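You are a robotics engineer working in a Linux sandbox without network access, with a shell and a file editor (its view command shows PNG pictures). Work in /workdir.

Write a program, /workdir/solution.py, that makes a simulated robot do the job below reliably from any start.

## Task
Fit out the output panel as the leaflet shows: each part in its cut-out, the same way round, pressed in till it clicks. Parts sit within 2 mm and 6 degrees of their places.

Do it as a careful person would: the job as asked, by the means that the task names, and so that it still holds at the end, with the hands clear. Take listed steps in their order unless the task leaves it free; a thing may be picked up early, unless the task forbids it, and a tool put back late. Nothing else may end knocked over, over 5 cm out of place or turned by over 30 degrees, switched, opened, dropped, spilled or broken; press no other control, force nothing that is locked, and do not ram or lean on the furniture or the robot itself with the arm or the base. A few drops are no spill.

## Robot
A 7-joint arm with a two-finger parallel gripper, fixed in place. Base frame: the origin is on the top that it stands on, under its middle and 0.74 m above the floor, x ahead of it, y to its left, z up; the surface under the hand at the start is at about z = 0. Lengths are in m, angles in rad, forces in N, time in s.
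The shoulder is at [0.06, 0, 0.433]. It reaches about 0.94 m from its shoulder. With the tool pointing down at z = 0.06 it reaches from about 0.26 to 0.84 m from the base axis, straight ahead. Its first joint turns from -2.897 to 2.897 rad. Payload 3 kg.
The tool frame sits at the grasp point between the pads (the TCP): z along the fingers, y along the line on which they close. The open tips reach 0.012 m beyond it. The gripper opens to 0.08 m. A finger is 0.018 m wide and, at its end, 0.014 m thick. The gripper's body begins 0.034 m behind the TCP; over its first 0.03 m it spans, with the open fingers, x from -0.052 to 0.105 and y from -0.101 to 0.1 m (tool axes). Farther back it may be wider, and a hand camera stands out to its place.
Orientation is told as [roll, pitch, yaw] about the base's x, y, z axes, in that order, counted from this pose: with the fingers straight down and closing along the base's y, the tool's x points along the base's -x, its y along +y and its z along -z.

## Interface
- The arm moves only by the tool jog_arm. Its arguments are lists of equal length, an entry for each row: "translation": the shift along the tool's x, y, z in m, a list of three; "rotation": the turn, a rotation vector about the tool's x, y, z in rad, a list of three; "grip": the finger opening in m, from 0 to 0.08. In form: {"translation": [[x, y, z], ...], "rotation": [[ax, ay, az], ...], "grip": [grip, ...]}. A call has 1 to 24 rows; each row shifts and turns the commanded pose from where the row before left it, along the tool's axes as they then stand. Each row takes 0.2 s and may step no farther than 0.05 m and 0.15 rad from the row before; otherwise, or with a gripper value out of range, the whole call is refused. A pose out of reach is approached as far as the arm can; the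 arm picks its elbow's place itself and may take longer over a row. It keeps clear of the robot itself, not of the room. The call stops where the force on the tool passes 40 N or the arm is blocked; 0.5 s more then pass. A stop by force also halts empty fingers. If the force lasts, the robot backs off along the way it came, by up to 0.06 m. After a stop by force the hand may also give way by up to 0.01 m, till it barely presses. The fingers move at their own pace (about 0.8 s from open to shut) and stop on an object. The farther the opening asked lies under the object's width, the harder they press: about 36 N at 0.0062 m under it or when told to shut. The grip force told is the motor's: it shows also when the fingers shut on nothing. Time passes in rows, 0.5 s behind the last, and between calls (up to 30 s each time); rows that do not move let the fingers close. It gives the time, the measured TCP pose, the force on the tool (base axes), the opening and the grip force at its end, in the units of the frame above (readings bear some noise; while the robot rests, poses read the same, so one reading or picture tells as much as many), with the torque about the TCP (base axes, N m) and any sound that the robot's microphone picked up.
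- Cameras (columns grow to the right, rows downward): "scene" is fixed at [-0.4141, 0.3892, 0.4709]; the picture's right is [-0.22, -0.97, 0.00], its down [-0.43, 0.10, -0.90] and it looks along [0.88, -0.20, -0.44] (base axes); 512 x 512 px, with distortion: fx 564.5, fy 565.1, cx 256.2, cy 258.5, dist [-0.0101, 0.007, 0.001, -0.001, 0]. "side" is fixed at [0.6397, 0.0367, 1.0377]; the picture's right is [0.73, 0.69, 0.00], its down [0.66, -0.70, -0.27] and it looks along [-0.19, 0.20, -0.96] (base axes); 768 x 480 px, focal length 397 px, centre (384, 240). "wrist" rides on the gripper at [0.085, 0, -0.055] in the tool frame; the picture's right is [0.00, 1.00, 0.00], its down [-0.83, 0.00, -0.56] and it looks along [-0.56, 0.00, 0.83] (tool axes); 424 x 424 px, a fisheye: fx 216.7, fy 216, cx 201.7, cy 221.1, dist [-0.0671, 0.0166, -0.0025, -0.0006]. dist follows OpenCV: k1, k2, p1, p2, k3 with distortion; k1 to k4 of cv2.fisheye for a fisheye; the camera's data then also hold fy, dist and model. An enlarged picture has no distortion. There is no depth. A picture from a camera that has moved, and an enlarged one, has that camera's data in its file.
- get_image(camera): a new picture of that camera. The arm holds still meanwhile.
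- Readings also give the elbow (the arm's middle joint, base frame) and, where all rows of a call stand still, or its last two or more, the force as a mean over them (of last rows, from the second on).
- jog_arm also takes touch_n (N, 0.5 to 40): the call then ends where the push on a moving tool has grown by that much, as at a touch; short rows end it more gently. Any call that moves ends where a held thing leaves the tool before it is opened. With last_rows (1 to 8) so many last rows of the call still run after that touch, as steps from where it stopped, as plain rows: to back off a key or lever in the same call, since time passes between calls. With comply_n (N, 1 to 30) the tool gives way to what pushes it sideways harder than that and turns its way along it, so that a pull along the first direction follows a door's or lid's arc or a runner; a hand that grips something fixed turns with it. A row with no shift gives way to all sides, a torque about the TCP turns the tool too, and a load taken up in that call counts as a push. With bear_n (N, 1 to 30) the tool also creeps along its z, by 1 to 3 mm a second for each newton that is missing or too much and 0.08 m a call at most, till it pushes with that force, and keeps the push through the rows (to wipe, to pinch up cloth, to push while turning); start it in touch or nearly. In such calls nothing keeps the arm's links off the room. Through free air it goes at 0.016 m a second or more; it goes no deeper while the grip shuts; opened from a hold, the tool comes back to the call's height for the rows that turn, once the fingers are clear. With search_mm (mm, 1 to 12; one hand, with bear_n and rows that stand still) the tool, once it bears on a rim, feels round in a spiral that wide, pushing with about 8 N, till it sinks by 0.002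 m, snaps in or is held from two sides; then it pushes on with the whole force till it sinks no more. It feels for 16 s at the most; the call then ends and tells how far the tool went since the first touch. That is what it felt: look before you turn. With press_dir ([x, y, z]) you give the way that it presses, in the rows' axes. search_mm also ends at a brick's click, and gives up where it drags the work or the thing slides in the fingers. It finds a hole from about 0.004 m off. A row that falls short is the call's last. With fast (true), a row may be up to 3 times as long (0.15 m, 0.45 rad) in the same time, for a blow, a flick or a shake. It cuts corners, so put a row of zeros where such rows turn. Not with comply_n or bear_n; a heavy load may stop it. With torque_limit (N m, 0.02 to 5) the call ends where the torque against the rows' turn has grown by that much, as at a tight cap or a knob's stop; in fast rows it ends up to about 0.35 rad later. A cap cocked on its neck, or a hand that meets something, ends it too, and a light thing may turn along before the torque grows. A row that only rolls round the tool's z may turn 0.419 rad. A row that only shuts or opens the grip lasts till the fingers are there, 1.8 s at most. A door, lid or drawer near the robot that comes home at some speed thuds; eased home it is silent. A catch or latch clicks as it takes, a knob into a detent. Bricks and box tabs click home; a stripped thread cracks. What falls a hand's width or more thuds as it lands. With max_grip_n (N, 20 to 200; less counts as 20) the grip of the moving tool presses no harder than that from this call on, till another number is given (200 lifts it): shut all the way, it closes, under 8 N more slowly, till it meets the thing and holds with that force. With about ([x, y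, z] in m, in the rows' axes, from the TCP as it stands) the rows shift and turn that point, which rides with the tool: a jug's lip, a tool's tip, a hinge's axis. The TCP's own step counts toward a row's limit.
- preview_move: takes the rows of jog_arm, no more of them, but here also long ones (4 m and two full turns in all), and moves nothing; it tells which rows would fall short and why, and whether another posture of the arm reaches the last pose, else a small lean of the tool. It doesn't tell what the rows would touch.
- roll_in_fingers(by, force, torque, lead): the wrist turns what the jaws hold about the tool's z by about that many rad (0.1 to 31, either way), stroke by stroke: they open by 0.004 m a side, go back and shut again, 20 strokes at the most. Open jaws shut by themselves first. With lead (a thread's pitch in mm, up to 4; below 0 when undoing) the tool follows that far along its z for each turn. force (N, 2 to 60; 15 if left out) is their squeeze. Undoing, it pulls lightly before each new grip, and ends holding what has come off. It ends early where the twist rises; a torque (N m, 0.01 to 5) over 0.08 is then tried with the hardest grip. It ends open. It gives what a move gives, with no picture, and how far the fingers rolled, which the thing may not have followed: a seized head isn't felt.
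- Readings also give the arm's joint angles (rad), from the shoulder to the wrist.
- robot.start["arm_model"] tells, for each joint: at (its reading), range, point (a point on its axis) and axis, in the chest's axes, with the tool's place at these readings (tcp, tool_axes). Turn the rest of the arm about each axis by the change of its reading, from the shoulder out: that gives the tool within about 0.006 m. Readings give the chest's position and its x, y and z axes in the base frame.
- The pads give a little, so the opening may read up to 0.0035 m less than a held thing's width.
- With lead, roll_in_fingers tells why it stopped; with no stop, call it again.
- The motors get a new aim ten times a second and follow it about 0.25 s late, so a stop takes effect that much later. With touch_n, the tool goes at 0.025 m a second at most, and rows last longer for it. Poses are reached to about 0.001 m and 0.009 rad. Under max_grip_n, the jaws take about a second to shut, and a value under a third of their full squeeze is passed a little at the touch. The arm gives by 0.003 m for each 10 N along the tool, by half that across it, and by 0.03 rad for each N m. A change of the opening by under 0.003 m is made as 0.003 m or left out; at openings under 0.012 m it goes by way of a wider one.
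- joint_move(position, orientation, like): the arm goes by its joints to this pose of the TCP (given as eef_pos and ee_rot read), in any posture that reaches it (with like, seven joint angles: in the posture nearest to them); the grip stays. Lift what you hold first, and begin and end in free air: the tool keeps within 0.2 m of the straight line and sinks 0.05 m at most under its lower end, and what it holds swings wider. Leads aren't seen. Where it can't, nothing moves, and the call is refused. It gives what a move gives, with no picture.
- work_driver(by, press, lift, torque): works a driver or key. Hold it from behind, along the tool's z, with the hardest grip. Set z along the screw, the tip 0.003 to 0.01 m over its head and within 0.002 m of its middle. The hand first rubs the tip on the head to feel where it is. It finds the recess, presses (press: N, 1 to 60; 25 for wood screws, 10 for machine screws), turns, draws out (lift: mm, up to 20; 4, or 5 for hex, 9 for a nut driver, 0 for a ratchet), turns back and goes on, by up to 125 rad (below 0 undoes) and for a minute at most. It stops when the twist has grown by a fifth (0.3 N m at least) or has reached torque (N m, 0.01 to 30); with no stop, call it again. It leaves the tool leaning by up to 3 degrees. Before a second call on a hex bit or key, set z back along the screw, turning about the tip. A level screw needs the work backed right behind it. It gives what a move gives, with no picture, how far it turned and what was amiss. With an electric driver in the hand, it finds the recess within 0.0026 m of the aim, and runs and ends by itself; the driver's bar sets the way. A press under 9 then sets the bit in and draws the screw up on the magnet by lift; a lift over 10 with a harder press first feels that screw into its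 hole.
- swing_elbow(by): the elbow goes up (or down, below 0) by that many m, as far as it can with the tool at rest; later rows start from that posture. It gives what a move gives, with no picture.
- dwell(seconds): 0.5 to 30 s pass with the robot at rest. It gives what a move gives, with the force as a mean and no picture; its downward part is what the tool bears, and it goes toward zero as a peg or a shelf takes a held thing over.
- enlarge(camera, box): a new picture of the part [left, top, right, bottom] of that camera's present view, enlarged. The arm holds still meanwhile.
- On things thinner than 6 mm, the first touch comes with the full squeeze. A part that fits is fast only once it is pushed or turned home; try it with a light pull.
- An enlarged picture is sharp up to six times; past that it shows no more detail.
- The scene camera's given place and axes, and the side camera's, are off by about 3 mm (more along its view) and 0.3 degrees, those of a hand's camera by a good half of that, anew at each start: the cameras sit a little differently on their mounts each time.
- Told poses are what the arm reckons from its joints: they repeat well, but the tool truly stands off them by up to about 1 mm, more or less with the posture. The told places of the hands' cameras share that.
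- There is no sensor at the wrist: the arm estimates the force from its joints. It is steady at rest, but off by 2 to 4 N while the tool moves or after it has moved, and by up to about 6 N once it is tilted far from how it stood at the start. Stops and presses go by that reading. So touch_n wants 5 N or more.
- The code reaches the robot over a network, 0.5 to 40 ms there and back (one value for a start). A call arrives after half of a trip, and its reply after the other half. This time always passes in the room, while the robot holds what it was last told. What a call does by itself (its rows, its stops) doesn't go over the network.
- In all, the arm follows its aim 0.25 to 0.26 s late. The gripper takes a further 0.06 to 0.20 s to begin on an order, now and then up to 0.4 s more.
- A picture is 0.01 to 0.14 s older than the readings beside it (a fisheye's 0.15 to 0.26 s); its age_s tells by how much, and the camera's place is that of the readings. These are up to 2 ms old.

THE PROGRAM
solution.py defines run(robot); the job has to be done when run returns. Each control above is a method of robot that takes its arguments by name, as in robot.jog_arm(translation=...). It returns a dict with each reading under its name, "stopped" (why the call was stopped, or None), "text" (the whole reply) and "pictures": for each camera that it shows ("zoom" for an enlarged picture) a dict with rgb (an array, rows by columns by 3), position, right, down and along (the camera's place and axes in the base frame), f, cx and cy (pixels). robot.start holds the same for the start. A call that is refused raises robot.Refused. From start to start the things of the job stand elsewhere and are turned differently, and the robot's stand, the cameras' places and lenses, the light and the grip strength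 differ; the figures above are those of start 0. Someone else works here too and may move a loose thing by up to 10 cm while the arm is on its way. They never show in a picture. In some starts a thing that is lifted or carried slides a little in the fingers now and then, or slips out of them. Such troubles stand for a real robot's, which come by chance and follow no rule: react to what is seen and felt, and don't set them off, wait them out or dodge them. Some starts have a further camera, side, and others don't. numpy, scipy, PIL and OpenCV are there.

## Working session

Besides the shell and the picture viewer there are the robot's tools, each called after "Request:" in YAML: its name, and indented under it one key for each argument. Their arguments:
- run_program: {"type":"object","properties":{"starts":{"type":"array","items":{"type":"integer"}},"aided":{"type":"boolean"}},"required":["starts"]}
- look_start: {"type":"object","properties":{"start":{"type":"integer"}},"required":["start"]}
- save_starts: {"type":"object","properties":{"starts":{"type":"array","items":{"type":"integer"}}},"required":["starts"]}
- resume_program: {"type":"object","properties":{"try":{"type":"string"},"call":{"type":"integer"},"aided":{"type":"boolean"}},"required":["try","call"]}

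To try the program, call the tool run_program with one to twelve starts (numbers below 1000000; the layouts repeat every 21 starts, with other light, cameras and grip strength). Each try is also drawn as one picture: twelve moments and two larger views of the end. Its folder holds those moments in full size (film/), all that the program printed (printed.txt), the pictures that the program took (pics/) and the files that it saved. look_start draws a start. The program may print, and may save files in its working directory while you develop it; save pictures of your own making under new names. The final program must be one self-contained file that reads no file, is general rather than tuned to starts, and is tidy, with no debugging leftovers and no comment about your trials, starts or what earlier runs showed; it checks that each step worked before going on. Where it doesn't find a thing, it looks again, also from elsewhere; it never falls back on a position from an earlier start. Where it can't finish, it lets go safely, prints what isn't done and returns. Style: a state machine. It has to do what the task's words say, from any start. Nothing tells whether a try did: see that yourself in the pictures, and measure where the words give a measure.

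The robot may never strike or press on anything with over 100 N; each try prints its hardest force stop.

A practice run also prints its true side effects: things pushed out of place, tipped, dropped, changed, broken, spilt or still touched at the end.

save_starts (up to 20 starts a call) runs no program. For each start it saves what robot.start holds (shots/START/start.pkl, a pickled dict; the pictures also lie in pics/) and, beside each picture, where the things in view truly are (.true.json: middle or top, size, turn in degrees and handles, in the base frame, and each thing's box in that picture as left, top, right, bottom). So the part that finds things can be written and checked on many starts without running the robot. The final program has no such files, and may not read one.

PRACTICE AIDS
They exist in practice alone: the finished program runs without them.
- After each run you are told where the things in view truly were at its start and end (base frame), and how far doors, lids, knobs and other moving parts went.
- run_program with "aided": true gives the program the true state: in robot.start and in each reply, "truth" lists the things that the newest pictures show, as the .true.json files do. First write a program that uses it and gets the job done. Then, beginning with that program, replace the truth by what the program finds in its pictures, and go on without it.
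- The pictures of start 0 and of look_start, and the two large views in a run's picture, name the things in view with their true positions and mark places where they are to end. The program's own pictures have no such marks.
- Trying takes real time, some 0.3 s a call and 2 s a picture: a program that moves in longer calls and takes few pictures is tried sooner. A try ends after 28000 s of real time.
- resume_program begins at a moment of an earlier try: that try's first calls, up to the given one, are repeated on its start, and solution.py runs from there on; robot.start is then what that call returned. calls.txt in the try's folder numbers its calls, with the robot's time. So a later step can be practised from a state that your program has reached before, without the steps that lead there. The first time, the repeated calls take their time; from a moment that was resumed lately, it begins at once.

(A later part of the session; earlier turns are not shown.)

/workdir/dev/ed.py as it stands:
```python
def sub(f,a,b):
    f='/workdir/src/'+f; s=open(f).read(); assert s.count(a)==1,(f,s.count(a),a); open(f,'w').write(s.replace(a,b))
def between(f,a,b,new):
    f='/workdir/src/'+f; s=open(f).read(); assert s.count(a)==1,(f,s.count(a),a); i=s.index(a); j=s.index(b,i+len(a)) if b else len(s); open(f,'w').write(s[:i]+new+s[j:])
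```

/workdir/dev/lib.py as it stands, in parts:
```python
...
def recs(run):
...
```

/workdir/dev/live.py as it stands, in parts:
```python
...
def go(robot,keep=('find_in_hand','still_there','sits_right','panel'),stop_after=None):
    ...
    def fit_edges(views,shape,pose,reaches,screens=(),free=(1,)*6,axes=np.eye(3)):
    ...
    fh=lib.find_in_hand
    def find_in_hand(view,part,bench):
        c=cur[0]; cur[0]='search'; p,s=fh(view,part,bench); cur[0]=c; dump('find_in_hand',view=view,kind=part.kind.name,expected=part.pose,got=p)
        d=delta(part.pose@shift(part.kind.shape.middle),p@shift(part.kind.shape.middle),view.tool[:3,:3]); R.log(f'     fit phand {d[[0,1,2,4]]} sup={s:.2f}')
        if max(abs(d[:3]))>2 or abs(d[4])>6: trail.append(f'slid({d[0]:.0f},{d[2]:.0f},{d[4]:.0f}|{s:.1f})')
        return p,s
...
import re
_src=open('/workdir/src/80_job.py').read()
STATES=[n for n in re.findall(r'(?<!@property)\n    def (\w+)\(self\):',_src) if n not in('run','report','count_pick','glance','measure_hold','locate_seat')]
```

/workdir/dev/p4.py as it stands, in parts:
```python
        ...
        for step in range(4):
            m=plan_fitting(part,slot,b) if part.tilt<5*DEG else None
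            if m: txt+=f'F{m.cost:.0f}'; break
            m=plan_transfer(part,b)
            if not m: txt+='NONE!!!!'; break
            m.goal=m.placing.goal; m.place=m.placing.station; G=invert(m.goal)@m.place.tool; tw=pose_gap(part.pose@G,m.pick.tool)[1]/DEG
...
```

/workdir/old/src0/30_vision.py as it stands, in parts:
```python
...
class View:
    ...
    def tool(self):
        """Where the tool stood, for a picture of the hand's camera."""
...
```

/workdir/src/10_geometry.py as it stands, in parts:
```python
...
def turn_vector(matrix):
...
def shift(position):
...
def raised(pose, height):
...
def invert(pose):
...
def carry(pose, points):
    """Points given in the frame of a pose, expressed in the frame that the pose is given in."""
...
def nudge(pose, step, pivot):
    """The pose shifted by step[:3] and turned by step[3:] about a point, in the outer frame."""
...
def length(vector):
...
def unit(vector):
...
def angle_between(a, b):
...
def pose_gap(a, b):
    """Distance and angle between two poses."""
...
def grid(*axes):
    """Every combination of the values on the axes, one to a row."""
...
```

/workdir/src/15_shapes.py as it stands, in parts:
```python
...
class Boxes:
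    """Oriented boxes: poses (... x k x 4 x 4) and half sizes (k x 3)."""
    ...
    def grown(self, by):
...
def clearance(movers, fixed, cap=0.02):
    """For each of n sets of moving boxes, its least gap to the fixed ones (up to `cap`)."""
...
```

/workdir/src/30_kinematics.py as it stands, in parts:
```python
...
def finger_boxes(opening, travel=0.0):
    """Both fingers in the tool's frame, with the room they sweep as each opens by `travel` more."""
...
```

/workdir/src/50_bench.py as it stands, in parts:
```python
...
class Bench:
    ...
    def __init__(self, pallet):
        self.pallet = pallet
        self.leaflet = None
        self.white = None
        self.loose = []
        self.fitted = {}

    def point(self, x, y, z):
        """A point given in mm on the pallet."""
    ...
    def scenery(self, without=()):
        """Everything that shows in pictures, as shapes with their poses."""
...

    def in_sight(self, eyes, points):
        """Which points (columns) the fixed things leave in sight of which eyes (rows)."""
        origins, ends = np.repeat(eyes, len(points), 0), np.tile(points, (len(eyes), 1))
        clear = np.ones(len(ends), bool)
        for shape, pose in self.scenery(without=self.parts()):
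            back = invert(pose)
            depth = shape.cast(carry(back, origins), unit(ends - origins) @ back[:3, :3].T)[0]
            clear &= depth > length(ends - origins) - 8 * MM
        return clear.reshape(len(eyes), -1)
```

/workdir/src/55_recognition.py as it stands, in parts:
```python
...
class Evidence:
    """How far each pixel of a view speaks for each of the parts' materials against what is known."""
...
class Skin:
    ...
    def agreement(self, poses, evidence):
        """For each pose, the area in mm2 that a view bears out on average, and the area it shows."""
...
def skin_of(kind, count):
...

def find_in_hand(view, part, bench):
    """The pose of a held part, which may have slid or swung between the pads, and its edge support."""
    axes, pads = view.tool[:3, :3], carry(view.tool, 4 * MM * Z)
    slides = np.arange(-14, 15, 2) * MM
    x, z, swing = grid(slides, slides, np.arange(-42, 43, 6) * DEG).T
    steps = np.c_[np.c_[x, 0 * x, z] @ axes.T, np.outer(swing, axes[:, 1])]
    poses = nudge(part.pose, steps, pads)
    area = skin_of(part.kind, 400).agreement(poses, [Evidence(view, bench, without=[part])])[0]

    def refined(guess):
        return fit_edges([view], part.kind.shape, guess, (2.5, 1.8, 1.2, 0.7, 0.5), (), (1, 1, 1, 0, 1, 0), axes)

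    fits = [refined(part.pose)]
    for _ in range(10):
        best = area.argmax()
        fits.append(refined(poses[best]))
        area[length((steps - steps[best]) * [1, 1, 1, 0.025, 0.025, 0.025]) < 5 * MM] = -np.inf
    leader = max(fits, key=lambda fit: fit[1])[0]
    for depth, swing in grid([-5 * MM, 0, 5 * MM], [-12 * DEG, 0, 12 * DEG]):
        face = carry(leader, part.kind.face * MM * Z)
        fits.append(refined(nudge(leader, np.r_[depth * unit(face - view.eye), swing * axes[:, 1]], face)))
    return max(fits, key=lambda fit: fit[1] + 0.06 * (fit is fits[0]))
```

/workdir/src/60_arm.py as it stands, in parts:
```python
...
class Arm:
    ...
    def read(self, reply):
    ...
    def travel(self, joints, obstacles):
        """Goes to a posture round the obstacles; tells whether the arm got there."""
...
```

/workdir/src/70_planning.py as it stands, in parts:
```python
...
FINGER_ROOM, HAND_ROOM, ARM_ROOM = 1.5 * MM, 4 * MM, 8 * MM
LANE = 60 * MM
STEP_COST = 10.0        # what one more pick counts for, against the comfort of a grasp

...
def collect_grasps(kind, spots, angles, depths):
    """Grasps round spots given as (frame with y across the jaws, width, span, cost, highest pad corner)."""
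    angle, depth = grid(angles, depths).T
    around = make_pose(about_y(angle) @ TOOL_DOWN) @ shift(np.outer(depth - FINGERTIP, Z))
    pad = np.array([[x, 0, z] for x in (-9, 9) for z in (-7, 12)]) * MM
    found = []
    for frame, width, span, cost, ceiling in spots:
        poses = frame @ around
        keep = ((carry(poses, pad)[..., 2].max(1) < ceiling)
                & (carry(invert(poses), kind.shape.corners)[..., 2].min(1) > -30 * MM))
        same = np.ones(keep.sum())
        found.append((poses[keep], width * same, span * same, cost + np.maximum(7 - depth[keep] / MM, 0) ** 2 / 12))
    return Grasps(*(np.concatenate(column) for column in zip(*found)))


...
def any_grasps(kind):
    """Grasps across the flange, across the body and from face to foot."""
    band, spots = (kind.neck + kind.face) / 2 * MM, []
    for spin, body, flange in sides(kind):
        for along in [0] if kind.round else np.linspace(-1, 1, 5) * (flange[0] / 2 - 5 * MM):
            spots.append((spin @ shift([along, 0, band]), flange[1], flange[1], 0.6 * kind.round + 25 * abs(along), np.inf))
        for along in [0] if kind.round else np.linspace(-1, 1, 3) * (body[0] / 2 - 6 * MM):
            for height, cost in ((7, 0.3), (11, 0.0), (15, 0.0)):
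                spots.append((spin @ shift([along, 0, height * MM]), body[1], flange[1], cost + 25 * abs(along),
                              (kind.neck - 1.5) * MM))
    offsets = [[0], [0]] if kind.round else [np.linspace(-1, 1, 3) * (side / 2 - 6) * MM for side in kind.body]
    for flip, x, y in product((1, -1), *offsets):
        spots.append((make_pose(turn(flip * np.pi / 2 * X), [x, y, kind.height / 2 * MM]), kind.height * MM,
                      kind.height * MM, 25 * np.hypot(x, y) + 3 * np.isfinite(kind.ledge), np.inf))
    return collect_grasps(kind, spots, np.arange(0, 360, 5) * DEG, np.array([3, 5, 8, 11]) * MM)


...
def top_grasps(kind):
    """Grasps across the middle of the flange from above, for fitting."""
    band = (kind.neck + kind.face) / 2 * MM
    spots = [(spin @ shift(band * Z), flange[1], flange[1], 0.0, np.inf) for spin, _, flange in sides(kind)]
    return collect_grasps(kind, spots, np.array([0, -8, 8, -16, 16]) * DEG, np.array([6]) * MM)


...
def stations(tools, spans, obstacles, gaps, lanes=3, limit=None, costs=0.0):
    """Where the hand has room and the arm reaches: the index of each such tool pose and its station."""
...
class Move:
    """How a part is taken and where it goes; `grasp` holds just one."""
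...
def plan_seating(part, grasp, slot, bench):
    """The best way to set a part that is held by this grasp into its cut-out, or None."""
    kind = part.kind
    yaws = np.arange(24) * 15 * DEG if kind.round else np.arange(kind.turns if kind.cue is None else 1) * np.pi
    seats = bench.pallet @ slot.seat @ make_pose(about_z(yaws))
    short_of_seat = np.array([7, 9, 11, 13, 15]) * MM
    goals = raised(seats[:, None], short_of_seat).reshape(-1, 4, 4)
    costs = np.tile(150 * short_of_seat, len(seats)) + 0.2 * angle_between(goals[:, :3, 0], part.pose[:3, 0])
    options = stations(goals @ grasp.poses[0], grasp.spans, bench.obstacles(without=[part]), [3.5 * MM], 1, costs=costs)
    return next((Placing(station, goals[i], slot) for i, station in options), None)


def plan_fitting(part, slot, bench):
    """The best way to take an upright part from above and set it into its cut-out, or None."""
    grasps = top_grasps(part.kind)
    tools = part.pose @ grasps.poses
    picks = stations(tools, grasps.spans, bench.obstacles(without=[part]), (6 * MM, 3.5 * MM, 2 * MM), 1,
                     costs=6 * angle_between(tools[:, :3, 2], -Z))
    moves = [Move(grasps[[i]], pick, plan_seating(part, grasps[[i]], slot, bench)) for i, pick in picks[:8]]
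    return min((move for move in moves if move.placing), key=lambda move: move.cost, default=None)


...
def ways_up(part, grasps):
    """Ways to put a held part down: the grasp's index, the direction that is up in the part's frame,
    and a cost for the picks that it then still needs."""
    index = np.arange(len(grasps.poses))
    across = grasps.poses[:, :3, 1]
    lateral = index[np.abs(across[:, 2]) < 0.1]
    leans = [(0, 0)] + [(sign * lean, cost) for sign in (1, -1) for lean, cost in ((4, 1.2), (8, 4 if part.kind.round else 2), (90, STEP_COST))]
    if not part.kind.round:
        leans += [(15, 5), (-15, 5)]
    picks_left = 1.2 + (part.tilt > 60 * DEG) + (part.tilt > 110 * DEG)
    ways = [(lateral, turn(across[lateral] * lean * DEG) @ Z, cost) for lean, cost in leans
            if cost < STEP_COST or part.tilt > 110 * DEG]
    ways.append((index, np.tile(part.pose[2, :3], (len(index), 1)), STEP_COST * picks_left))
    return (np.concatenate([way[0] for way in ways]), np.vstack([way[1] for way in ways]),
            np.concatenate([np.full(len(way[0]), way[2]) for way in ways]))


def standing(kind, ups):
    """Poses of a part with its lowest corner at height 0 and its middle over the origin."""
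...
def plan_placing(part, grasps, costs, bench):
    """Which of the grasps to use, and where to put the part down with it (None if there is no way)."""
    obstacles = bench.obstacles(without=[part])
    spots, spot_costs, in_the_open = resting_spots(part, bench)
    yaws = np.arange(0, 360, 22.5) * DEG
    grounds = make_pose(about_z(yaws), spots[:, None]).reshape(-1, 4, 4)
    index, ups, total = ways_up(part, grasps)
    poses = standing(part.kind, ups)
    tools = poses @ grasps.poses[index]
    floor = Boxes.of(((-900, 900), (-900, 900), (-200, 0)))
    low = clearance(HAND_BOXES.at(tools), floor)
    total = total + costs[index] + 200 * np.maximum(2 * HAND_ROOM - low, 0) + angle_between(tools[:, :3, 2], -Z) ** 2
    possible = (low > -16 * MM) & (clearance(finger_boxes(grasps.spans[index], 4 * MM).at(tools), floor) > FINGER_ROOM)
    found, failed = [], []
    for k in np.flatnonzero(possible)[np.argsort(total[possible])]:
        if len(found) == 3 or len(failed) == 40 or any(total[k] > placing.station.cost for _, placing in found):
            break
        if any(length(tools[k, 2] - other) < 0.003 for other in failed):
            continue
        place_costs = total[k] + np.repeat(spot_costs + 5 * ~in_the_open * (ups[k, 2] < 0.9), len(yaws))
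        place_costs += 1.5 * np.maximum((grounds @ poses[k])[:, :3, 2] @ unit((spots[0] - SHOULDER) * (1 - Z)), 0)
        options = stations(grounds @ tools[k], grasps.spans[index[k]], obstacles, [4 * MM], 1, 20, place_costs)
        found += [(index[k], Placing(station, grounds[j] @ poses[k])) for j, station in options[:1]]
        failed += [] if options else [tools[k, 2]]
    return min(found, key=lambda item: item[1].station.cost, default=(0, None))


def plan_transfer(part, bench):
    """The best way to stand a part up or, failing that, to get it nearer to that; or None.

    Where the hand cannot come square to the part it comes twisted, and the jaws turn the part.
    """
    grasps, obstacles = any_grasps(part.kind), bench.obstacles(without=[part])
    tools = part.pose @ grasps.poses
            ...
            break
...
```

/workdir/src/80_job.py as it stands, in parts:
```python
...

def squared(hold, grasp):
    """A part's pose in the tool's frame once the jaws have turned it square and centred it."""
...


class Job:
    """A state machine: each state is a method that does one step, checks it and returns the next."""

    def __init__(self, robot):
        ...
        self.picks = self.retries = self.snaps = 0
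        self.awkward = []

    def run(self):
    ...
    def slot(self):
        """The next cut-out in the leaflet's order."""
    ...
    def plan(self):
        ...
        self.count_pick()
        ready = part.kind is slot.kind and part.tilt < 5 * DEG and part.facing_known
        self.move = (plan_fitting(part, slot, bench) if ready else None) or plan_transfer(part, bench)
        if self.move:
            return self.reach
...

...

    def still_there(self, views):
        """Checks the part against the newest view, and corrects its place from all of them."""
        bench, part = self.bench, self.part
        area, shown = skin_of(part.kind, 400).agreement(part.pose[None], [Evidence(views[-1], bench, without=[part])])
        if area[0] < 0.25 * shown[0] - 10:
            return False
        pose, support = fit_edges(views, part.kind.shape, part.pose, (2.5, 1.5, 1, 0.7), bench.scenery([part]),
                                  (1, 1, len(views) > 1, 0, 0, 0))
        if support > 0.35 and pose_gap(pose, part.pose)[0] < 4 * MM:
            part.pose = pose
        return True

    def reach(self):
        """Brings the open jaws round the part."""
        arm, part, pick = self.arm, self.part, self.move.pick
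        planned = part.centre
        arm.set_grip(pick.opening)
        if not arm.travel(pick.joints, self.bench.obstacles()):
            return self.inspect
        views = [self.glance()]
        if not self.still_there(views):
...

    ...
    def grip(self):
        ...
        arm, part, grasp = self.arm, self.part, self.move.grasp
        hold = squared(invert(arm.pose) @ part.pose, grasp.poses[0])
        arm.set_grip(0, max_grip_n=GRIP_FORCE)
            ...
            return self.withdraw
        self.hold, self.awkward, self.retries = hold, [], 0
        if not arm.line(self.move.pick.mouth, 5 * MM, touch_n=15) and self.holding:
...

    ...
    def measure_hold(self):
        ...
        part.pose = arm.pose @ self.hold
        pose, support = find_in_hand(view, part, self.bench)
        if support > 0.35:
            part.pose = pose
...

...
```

View /workdir/v/m.png

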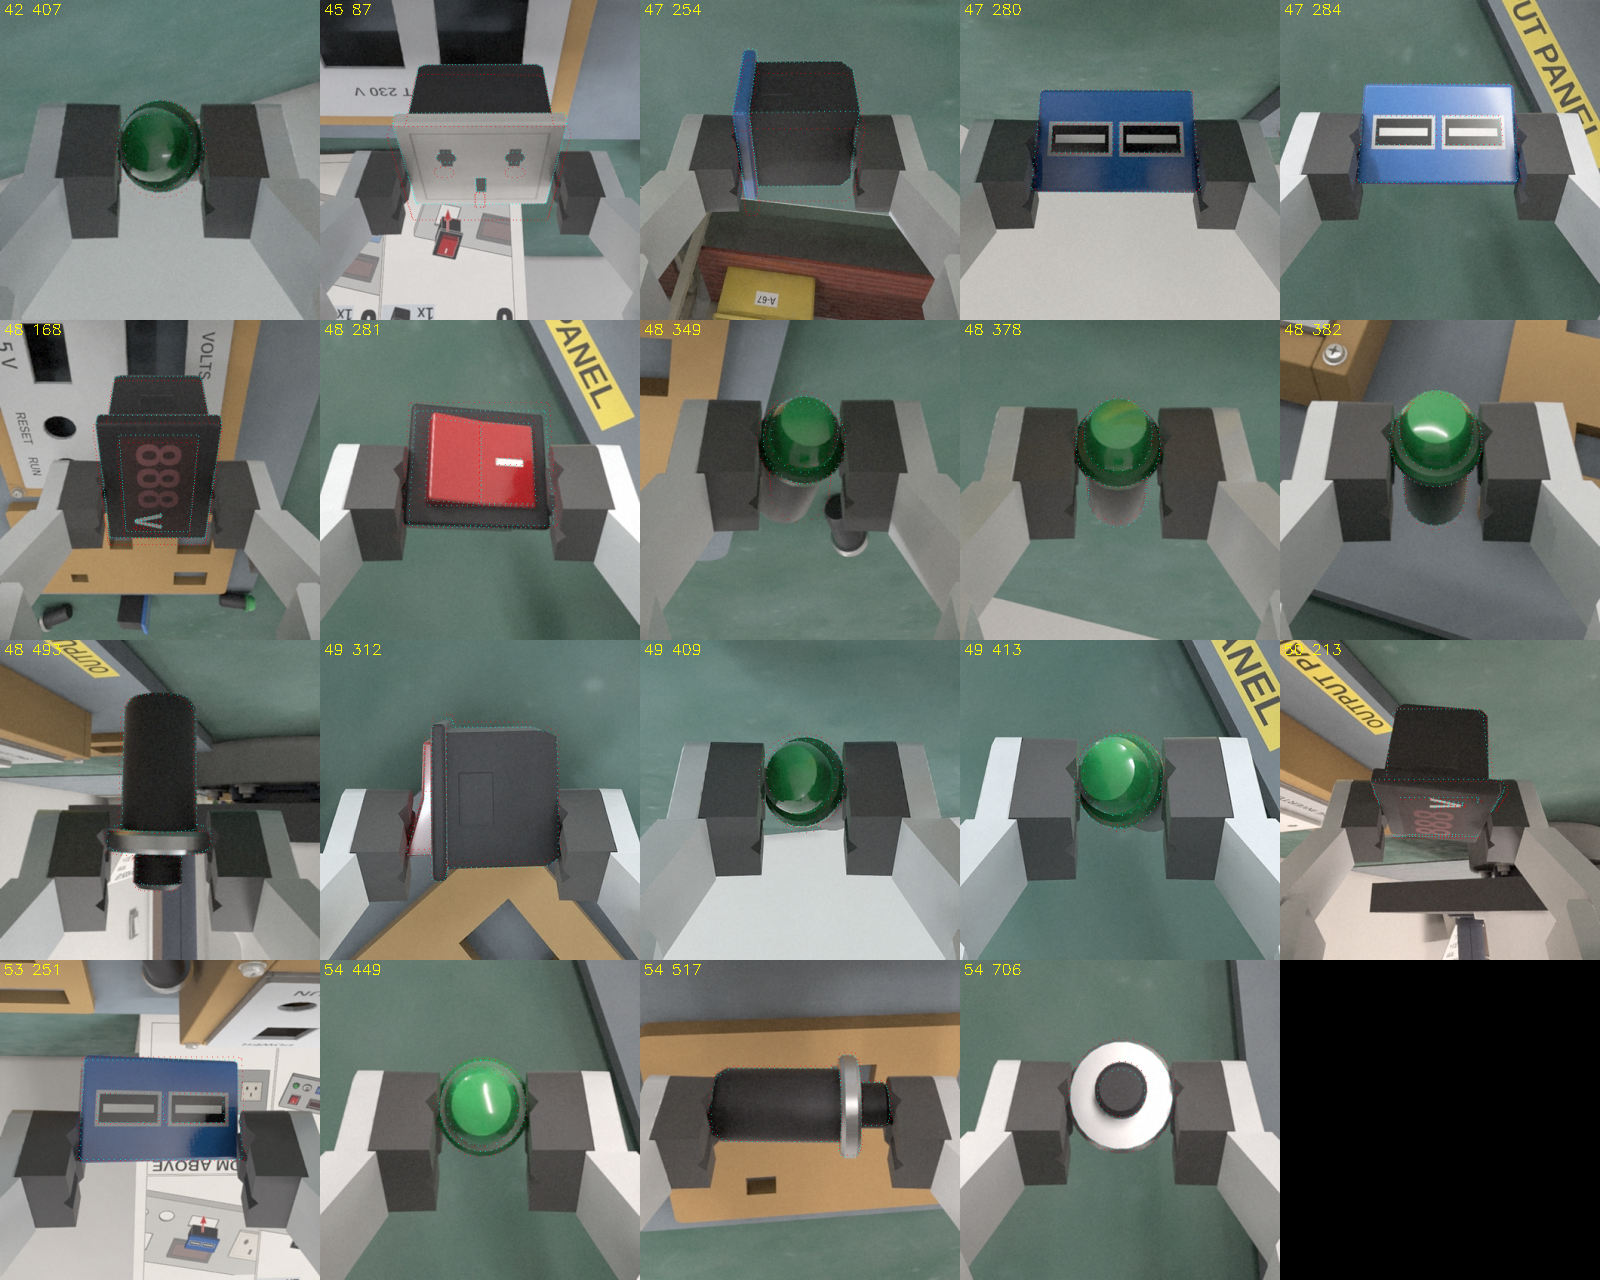

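```bash
cd /workdir/dev; export OMP_NUM_THREADS=1 OPENBLAS_NUM_THREADS=1; python - <<'EOF'
from ed import *
between('55_recognition.py','def find_in_hand',None,'''def find_in_hand(view, part, likely, bench):
    """The pose of a held part, at one of the `likely` poses or slid from there, and its edge support.

    One picture tells little of distance and slant, so a change in them has to earn its place.
    """
    kind, across, pads = part.kind, view.tool[:3, 1], carry(view.tool, 4 * MM * Z)
    sight = unit(np.cross(across, np.cross(pads - view.eye, across)))
    axes = np.c_[np.cross(across, sight), across, sight]

    def refined(guess, turns):
        return fit_edges([view], kind.shape, guess, (2.5, 1.5, 1, 0.6), (), (1, 1, 0, turns, turns, turns), axes)

    def change(a, b):
        turned = angle_between(a[:3, 2], b[:3, 2]) if kind.round else pose_gap(a, b)[1]
        return length(carry(b @ invert(a), pads) - pads), turned

    def merit(fit):
        return fit[1] - min(np.dot(change(pose, fit[0]), [0.012 / MM, 0.009 / DEG]) for pose in likely)

    slides = np.arange(-14, 15, 2) * MM
    aside, away, swing = grid(slides, slides, np.arange(-36, 37, 9) * DEG).T
    steps = np.c_[np.c_[aside, 0 * aside, away] @ axes.T, np.outer(swing, across)]
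    poses = nudge(likely[0], steps, pads)
    area = skin_of(kind, 400).agreement(poses, [Evidence(view, bench, without=[part])])[0]
    guesses = [*likely, *raised(likely[0], -np.arange(2, 11, 2) * MM)]
    for _ in range(5):
        guesses.append(poses[area.argmax()])
        area[length((steps - steps[area.argmax()]) * [1, 1, 1, 0.025, 0.025, 0.025]) < 5 * MM] = -np.inf
    fits = [refined(guess, turns) for guess in guesses for turns in (0, 1)]
    leader = max(fits, key=merit)[0]
    fits += [refined(shift(away * MM * sight) @ leader, turns) for away in (-4, -2, 2, 4) for turns in (0, 1)]
    pose, support = max(fits, key=merit)
    polished = fit_edges([view], kind.shape, pose, (1, 0.7, 0.5))
    slid, turned = change(pose, polished[0])
    return polished if slid < 1.5 * MM and turned < 2.5 * DEG else (pose, support)
''')
f='80_job.py'
between(f,'def squared(','class Job','''def likely_holds(hold, grasp):
    """A part's poses in the tool's frame once the jaws have centred it and turned it square, or not quite."""
    pad = carry(hold @ grasp, 5 * MM * Z)
    across = hold[:3, :3] @ grasp[:3, 1]
    squaring = unit(np.cross(across, Y)) * angle_between(across, Y)
    return [nudge(hold, np.r_[-pad[1] * Y, share * squaring], pad) for share in (1, 0.75, 0.5, 0.25, 0)]


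''')
between(f,'    def still_there(self','    def reach(self','''    def still_there(self, views):
        """Checks the part against the newest view, and corrects its place from all of them."""
        bench, part = self.bench, self.part
        shape, screens, reaches = part.kind.shape, bench.scenery(without=[part]), (2.5, 1.5, 1, 0.7)
        area, shown = skin_of(part.kind, 400).agreement(part.pose[None], [Evidence(views[-1], bench, without=[part])])
        pose, support = fit_edges(views[-1:], shape, part.pose, reaches, screens, (1, 1, 0, 0, 0, 0))
        if shown[0] > 80 and support + max(area[0] / shown[0], -0.1) < 0.5:
            return False
        if len(views) > 1:
            pose, support = fit_edges(views, shape, part.pose, reaches, screens, (1, 1, 1, 0, 0, 0))
        if support > 0.35 and pose_gap(pose, part.pose)[0] < 4 * MM:
            part.pose = pose
        return True

''')
sub(f,'''        if not arm.travel(pick.joints, self.bench.obstacles()):
            return self.inspect
''','''        self.bench.tried.append(pick.tool)
        if not arm.travel(pick.joints, self.bench.obstacles()):
            return self.inspect
''')
sub(f,"hold = squared(invert(arm.pose) @ part.pose, grasp.poses[0])","holds = likely_holds(invert(arm.pose) @ part.pose, grasp.poses[0])")
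sub(f,"self.hold, self.awkward, self.retries = hold, [], 0","self.hold, self.other_holds, self.awkward = holds[0], holds[1:], []")
sub(f,'''        pose, support = find_in_hand(view, part, self.bench)
''','''        pose, support = find_in_hand(view, part, arm.pose @ np.array([self.hold, *self.other_holds]), self.bench)
        self.other_holds = []
''')
sub(f,"        self.awkward = []\n","        self.awkward, self.other_holds = [], []\n")
f='50_bench.py'
sub(f,"        self.fitted = {}\n","        self.fitted = {}\n        self.tried = []\n")
sub(f,'''    def in_sight(self''','''    def staleness(self, tools):
        """For each tool pose, how often a part has been reached for in much the same way before."""
        tried = np.reshape(self.tried, (-1, 1, 4, 4))
        alike = ((length((tools - tried)[..., :3, 3]) < 8 * MM) & (length((tools - tried)[..., :3, 1]) < 0.3)
                 & (length((tools - tried)[..., :3, 2]) < 0.3))
        return alike.sum(0)

    def in_sight(self''')
f='70_planning.py'
sub(f,"    offsets = [[0], [0]] if kind.round else [np.linspace(-1, 1, 3) * (side / 2 - 6) * MM for side in kind.body]","    offsets = [np.linspace(-1, 1, 3) * (3 if kind.round else side / 2 - 6) * MM for side in np.resize(kind.body, 2)]")
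sub(f,"25 * np.hypot(x, y) + 3 * np.isfinite(kind.ledge)","(400 if kind.round else 25) * np.hypot(x, y) + 6 * np.isfinite(kind.ledge)")
sub(f,'''    return collect_grasps(kind, spots, np.array([0, -8, 8, -16, 16]) * DEG, np.array([6]) * MM)''','''    return collect_grasps(kind, spots, np.array([0, -8, 8, -16, 16]) * DEG, np.array([9, 6]) * MM)''')
sub(f,"np.maximum(7 - depth[keep] / MM, 0) ** 2 / 12","np.maximum(9 - depth[keep] / MM, 0) ** 2 / 14")
sub(f,"costs=6 * angle_between(tools[:, :3, 2], -Z))","costs=grasps.costs + 6 * angle_between(tools[:, :3, 2], -Z) + STALE_COST * bench.staleness(tools))")
sub(f,"STEP_COST = 10.0 ","STALE_COST = 4.0        # what it counts for that a grasp has been tried already\nSTEP_COST = 10.0 ")
sub(f,"    short_of_seat = np.array([7, 9, 11, 13, 15]) * MM","    short_of_seat = np.arange(7, kind.neck - 7, 1.5) * MM")
sub(f,"np.tile(150 * short_of_seat, len(seats))","np.tile(80 * short_of_seat, len(seats))")
sub(f,"lateral = index[np.abs(across[:, 2]) < 0.1]","lateral = index[np.abs(across[:, 2]) < 0.6]")
between(f,"    poses = standing(part.kind, ups)\n","    found, failed = [], []",'''    poses = standing(part.kind, ups)
    floor = Boxes.of(((-900, 900), (-900, 900), (-200, 0)))
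    fingers = finger_boxes(grasps.spans[index], 4 * MM).at(poses @ grasps.poses[index])
    drop = np.maximum(FINGER_ROOM + 0.5 * MM - clearance(fingers, floor), 0)
    poses = raised(poses, drop)
    tools = poses @ grasps.poses[index]
    low = clearance(HAND_BOXES.at(tools), floor)
    total = (total + costs[index] + 200 * np.maximum(2 * HAND_ROOM - low, 0) + 1000 * drop
             + angle_between(tools[:, :3, 2], -Z) ** 2)
    possible = (low > -16 * MM) & (drop < np.where(ups[:, 2] > 0.9, 0.5 * MM, 8 * MM))
''')
between(f,"def plan_transfer(",None,'''def plan_transfer(part, bench, slack=0.0):
    """The best way to stand a part up or, failing that, to get it nearer to that; or None.

    Where the hand cannot come square to the part it comes twisted, and the jaws turn the part.
    With `slack` the fingers may come that much nearer to things than usual.
    """
    grasps, obstacles = any_grasps(part.kind), bench.obstacles(without=[part]).grown(-slack)
    tools = part.pose @ grasps.poses
    downward = (tools[:, 2, 2] < -0.3) & (np.abs(tools[:, 2, 1]) < 0.8)
    grasps, tools, moves = grasps[downward], tools[downward], []
    spots = carry(tools, 5 * MM * Z)
    levelling = unit(np.cross(Z, tools[:, :3, 1])) * np.clip(tools[:, 2, 1:2], -7 * DEG, 7 * DEG)
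    for degrees, levelled in [(0, 0)] + [(degrees, 1) for degrees in (0, 15, -15, 30, -30, 45, -45)]:
        penalty = 0.35 * abs(degrees) + levelled
        if any(move.cost < penalty + 5 for move in moves):
            break
        twisted = nudge(tools, np.c_[0 * levelling, levelled * levelling], spots)
        twisted = nudge(twisted, np.r_[0, 0, 0, 0, 0, degrees * DEG], spots)
        spans = 2 * np.abs(carry(invert(twisted) @ part.pose, part.kind.shape.corners)[..., 1]).max(1)
        fits = np.flatnonzero(spans < FULL_OPENING - 12 * MM)
        costs = grasps.costs[fits] + penalty + STALE_COST * bench.staleness(twisted[fits])
        picks = stations(twisted[fits], spans[fits], obstacles, (6 * MM, 3.5 * MM, 2 * MM), costs=costs)
        chosen = grasps[fits[[i for i, _ in picks]]]
        i, placing = plan_placing(part, chosen, np.array([pick.cost for _, pick in picks]), bench) if picks else (0, None)
        if placing:
            placing.station.cost -= picks[i][1].cost
            moves.append(Move(chosen[[i]], picks[i][1], placing))
    return min(moves, key=lambda move: move.cost, default=None)


def plan_move(part, slot, bench):
    """The next move for a part: into the slot if it is ready for that, else a step towards it."""
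    ready = part.kind is slot.kind and part.tilt < 5 * DEG and part.facing_known
    return (ready and plan_fitting(part, slot, bench) or plan_transfer(part, bench)
            or plan_transfer(part, bench, 1.2 * MM) or plan_transfer(part, bench, 2.2 * MM))
''')
sub('80_job.py','''        ready = part.kind is slot.kind and part.tilt < 5 * DEG and part.facing_known
        self.move = (plan_fitting(part, slot, bench) if ready else None) or plan_transfer(part, bench)
''','''        self.move = plan_move(part, slot, bench)
''')
s=open('live.py').read()
s=s.replace("def find_in_hand(view,part,bench):","def find_in_hand(view,part,likely,bench):").replace("p,s=fh(view,part,bench)","p,s=fh(view,part,likely,bench)").replace("expected=part.pose,got=p","expected=part.pose,got=p,likely=likely")
s=s.replace("{d[[0,1,2,4]]}","{d}").replace("abs(d[4])>6","max(abs(d[3:]))>6").replace("{d[4]:.0f}|","{length(d[3:]):.0f}|")
open('live.py','w').write(s)
s=open('p4.py').read()
s=s.replace('''            m=plan_fitting(part,slot,b) if part.tilt<5*DEG else None
            if m: txt+=f'F{m.cost:.0f}'; break
            m=plan_transfer(part,b)
''','''            m=plan_move(part,slot,b)
            if m and m.placing.slot: txt+=f'F{m.cost:.0f}'; break
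''')
open('p4.py','w').write(s)
EOF
cat > h3.py <<'EOF'
from lib import *
T=[]
for s in (42,44,45,47,48,49,50,52,53,54):
    for r in recs(s):
        if r['tag']!='find_in_hand': continue
        b=r['bench']; k=BYNAME[r['kind']]; v=r['view']; A=v.tool[:3,:3]; e=r['expected']; part=min(b.loose,key=lambda p:length(p.pose[:3,3]-e[:3,3])); t=time.time()
        g,sup=find_in_hand(v,part,[e],b); T.append(time.time()-t); pad=carry(invert(e),carry(v.tool,5*MM*Z))
        d=(carry(g,pad)-carry(e,pad))@A/MM; rot=(np.cross(e[:3,2],g[:3,2]) if k.round else turn_vector(g[:3,:3]@e[:3,:3].T))@A/DEG
        if length(d)>2.2 or length(rot)>4 or sup<.5: print(s,r['n'],k.name[-6:],'d',d.round(1),'rot',rot.round(),'g',(-A[2]).round(2),f'{sup:.2f}')
print(len(T),np.mean(T))
EOF
python h3.py > /tmp/h3.txt & python p4.py SETS; wait; cat /tmp/h3.txt
```

```text
1 out31:>0(0,1) F2 | out0:F4 | met1:F2 | mod83:>0(1,1) F2 | swi0:F3 | lam86:ax>86(6,4) >0(4,1) F2 | bre55:>0(3,1) F2 3
2 out0:F3 | out0:F2 | met1:F2 | mod180:>90(4,2) >0(1,1) F2 | swi170:tw17>90^(11,1) >0(1,2) F2 | lam85:>85(5,3) >0(5,1) F2 | bre84:tw30>4^(14,6) F2 9
3 out25:>0(0,1) F2 | out0:F4 | met34:>0(0,1) F2 | mod180:>90(4,2) >0(1,1) F2 | swi85:>0(0,1) F2 | lam48:>0(4,1) F2 | bre83:>0(3,2) F2 4
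4 out0:F2 | out0:F2 | met82:>82(0,3) >0(1,1) F2 | mod83:>0(4,1) F2 | swi0:F2 | lam86:ax>86(6,4) tw7>0^(4,4) F2 | bre83:>4^(3,8) F2 4
6 out0:F2 | out0:F4 | met1:F2 | mod83:tw30>0(13,2) F2 | swi84:tw15>4(8,3) F2 | lam85:ax>85(4,4) tw6>0^(6,2) F2 | bre85:ax>85(9,3) >0(5,1) F2 7
7 out26:>0(0,1) F2 | out0:F2 | met1:F2 | mod47:>0(0,1) F2 | swi84:axtw16>84(13,4) >0(0,1) F2 | lam85:tw45>0^(21,4) F2 | bre85:tw45>0(21,1) F2 6
8 out0:F2 | out82:>0(0,1) F2 | met27:tw7>0(1,1) F2 | mod84:>0(4,1) F2 | swi133:>90^(1,1) >4(1,3) F2 | lam85:tw5>4^(4,8) F2 | bre83:tw6>0(4,1) F2 5
9 out0:F2 | out0:F2 | met1:F2 | mod83:>8(2,5) F2 | swi85:ax>85(6,3) >0(1,2) F2 | lam85:tw15>4^(13,4) F2 | bre82:axtw7>82(12,3) >0(4,2) F2 5
10 out0:F2 | out0:>0(0,1) F2 | met31:>0(0,1) F2 | mod83:>0(3,2) F2 | swi84:ax>84(6,3) >0(0,1) F2 | lam85:ax>85(5,3) tw4>0(5,2) F2 | bre84:tw15>0(9,2) F2 6
11 out3:F2 | out1:>0(0,1) F2 | met1:F2 | mod83:tw15>0(10,1) F2 | swi85:>0(1,1) F2 | lam80:tw5>0(4,2) F2 | bre85:ax>85(12,4) >0^(3,2) F2 4
12 out1:F2 | out24:tw7>0(6,1) F2 | met1:F2 | mod94:ax>94(2,3) tw7>4(4,3) F2 | swi170:>90(3,1) >0(1,2) F2 | lam51:>0(4,1) F2 | bre85:ax>85(9,3) tw5>0^(4,2) F2 8
13 out0:F3 | out0:>0(0,1) F2 | met1:F2 | mod48:>0(0,1) F2 | swi72:tw46>0(17,1) F2 | lam52:>0(3,1) F2 | bre84:>0(3,2) F2 4
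14 out82:tw15>0(7,1) F2 | out0:F3 | met1:F2 | mod89:>0(1,1) F2 | swi0:F4 | lam85:ax>85(5,4) tw6>0^(6,2) F2 | bre84:>0(2,1) F2 3
15 out0:F2 | out82:tw15>4(7,3) F2 | met0:F2 | mod180:>90(4,2) >0(1,1) F2 | swi85:>0(1,2) F2 | lam86:>4^(4,7) F2 | bre85:ax>85(9,3) tw5>0^(4,2) F2 8
16 out0:F2 | out0:F4 | met1:F2 | mod180:>90(2,3) >4(1,3) F2 | swi0:F2 | lam86:>4^(4,7) F2 | bre85:tw17>4^(10,9) F2 6
17 out0:F2 | out0:F2 | met83:>0(0,2) F2 | mod180:tw15>90(10,2) >0(1,1) F2 | swi39:>0(0,1) F2 | lam87:tw3>0^(6,2) F2 | bre129:>90(2,1) >0^(3,2) F2 7
18 out0:F3 | out0:F5 | met38:>0(0,1) F2 | mod180:>180(2,3) >90(1,2) >0(1,1) F2 | swi0:F2 | lam86:axtw30>86(19,3) >0(5,1) F2 | bre85:axtw5>85(13,3) >0(4,2) F2 9
19 out0:F4 | out0:>0(0,1) F2 | met82:>82(0,3) >0(1,1) F2 | mod81:>0(1,2) F2 | swi1:F3 | lam85:axtw16>85(9,4) >0(5,2) F2 | bre85:ax>85(9,3) >0^(3,1) F2 7
20 out0:F2 | out0:>0(0,1) F2 | met1:F2 | mod81:>0(1,2) F2 | swi85:>0(1,2) F2 | lam86:tw7>8^(4,1) F2 | bre54:>0(3,1) F2 2
21 out39:>0(0,1) F2 | out82:>0(0,1) F2 | met83:>15(0,8) F2 | mod89:>0(0,1) F2 | swi0:F2 | lam85:tw31>0^(16,2) F2 | bre54:>0(2,2) F2 4
42 407 t lamp d [-3.2 -0.2  3. ] rot [1. 6. 1.] g [ 0.41 -0.23  0.88] 0.81
45 87 outlet d [0.1 0.3 5.4] rot [ 0.  1. -0.] g [0.12 0.   0.99] 0.80
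47 254 module d [-0.1 -0.6  4.6] rot [ 1. -1. -0.] g [0.   0.11 0.99] 0.92
48 168  meter d [0.  0.2 2.5] rot [ 0. -0.  0.] g [ 0. -0.  1.] 0.68
48 277 switch d [-1.3  0.   0.3] rot [ 6. -1. 11.] g [ 0.41 -0.    0.91] 0.80
48 281 switch d [-3.3  0.1  2.3] rot [ 6. -5. 12.] g [-0.84  0.    0.54] 0.81
48 284 switch d [ 1.6  1.8 -1.2] rot [ 6.  1. 13.] g [-0.9  -0.    0.44] 0.80
48 349 t lamp d [-6.   0.8  3.9] rot [1. 5. 7.] g [ 0.09 -0.1   0.99] 0.81
48 382 t lamp d [ 2.7  0.7 -1.9] rot [0. 3. 0.] g [-0.97  0.    0.24] 0.95
48 462 reaker d [-1.9  0.3  2.1] rot [ 6.  0. -0.] g [ 0.21 -0.    0.98] 0.87
48 465 reaker d [-1.1 -0.5  0.6] rot [ 6.  0. -1.] g [0.21 0.11 0.97] 0.94
49 409 t lamp d [-9.3  0.6  6.7] rot [0. 2. 1.] g [0.34 0.   0.94] 0.76
49 413 t lamp d [-2.4 -1.   0.3] rot [-1.  3. -2.] g [-0.89  0.    0.46] 0.85
50 142 outlet d [-0.7  0.2  1.7] rot [ 0. -4. -0.] g [0.5  0.   0.86] 0.98
50 209  meter d [-0.8  0.3  0.4] rot [-7. -1.  2.] g [-0.01 -0.16  0.99] 0.79
50 213  meter d [-0.7 -1.1  1.3] rot [-5. -2.  2.] g [0.34 0.   0.94] 0.69
53 254 module d [ 0.9  0.2 -0.8] rot [2. 4. 4.] g [-0.8 -0.   0.6] 0.82
54 138 outlet d [-0.  -0.6  0.7] rot [-4.  1. -6.] g [-0.86 -0.2   0.47] 0.96
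54 141 outlet d [-0.3  0.2 -0.1] rot [-5.  3. -6.] g [-0.71 -0.    0.71] 0.96
54 517 reaker d [-2.1  0.   1.2] rot [-1.  0. -0.] g [-0.04 -0.09  0.99] 0.94
238 0.3050662579656649
```

```bash
cd /workdir/dev; export OMP_NUM_THREADS=1 OPENBLAS_NUM_THREADS=1; python - <<'EOF'
from ed import *
f='55_recognition.py'
between(f,'    def change(a, b):','    slides = np.arange','''    def change(a, b):
        """How far the part has moved level and upright between two poses, and how far it has turned."""
        moved = carry(b @ invert(a), pads) - pads
        return length(moved[:2]), abs(moved[2]), angle_between(a[:3, 2], b[:3, 2]) if kind.round else pose_gap(a, b)[1]

    def merit(fit):
        return fit[1] - min(np.dot(change(pose, fit[0]), [0.035 / MM, 0.012 / MM, 0.009 / DEG]) for pose in likely)

''')
sub(f,'''    slid, turned = change(pose, polished[0])
    return polished if slid < 1.5 * MM and turned < 2.5 * DEG else (pose, support)''','''    return polished if np.all(np.less(change(pose, polished[0]), (1.2 * MM, 1.2 * MM, 2.5 * DEG))) else (pose, support)''')
EOF
python h3.py; python -c "import live"; rm -rf ../runs/013*/pics
```

```text
45 87 outlet d [0.1 0.3 5.4] rot [ 0.  1. -0.] g [0.12 0.   0.99] 0.80
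47 254 module d [-0.1 -0.6  4.6] rot [ 1. -1. -0.] g [0.   0.11 0.99] 0.92
48 168  meter d [0.  0.2 2.5] rot [ 0. -0.  0.] g [ 0. -0.  1.] 0.68
48 277 switch d [-0.3  0.1 -0.5] rot [ 7. -2. 11.] g [ 0.41 -0.    0.91] 0.78
48 281 switch d [-3.3  0.1  2.3] rot [ 6. -5. 12.] g [-0.84  0.    0.54] 0.81
48 349 t lamp d [-0.3  0.2 -0.6] rot [1. 7. 6.] g [ 0.09 -0.1   0.99] 0.69
48 462 reaker d [0.4 0.6 0.2] rot [ 6.  0. -1.] g [ 0.21 -0.    0.98] 0.86
48 465 reaker d [-0.  -0.4 -0.6] rot [ 7.  0. -1.] g [0.21 0.11 0.97] 0.91
49 413 t lamp d [-2.4 -1.   0.3] rot [-1.  3. -2.] g [-0.89  0.    0.46] 0.85
50 142 outlet d [-0.7  0.2  1.7] rot [ 0. -4. -0.] g [0.5  0.   0.86] 0.98
50 209  meter d [-0.8  0.3  0.4] rot [-7. -1.  2.] g [-0.01 -0.16  0.99] 0.79
50 213  meter d [-0.7 -1.1  1.3] rot [-5. -2.  2.] g [0.34 0.   0.94] 0.69
54 138 outlet d [-0.  -0.6  0.7] rot [-4.  1. -6.] g [-0.86 -0.2   0.47] 0.96
54 141 outlet d [-0.3  0.2 -0.1] rot [-5.  3. -6.] g [-0.71 -0.    0.71] 0.96
54 517 reaker d [-2.1  0.   1.2] rot [-1.  0. -0.] g [-0.04 -0.09  0.99] 0.94
238 0.36483722173867106
```

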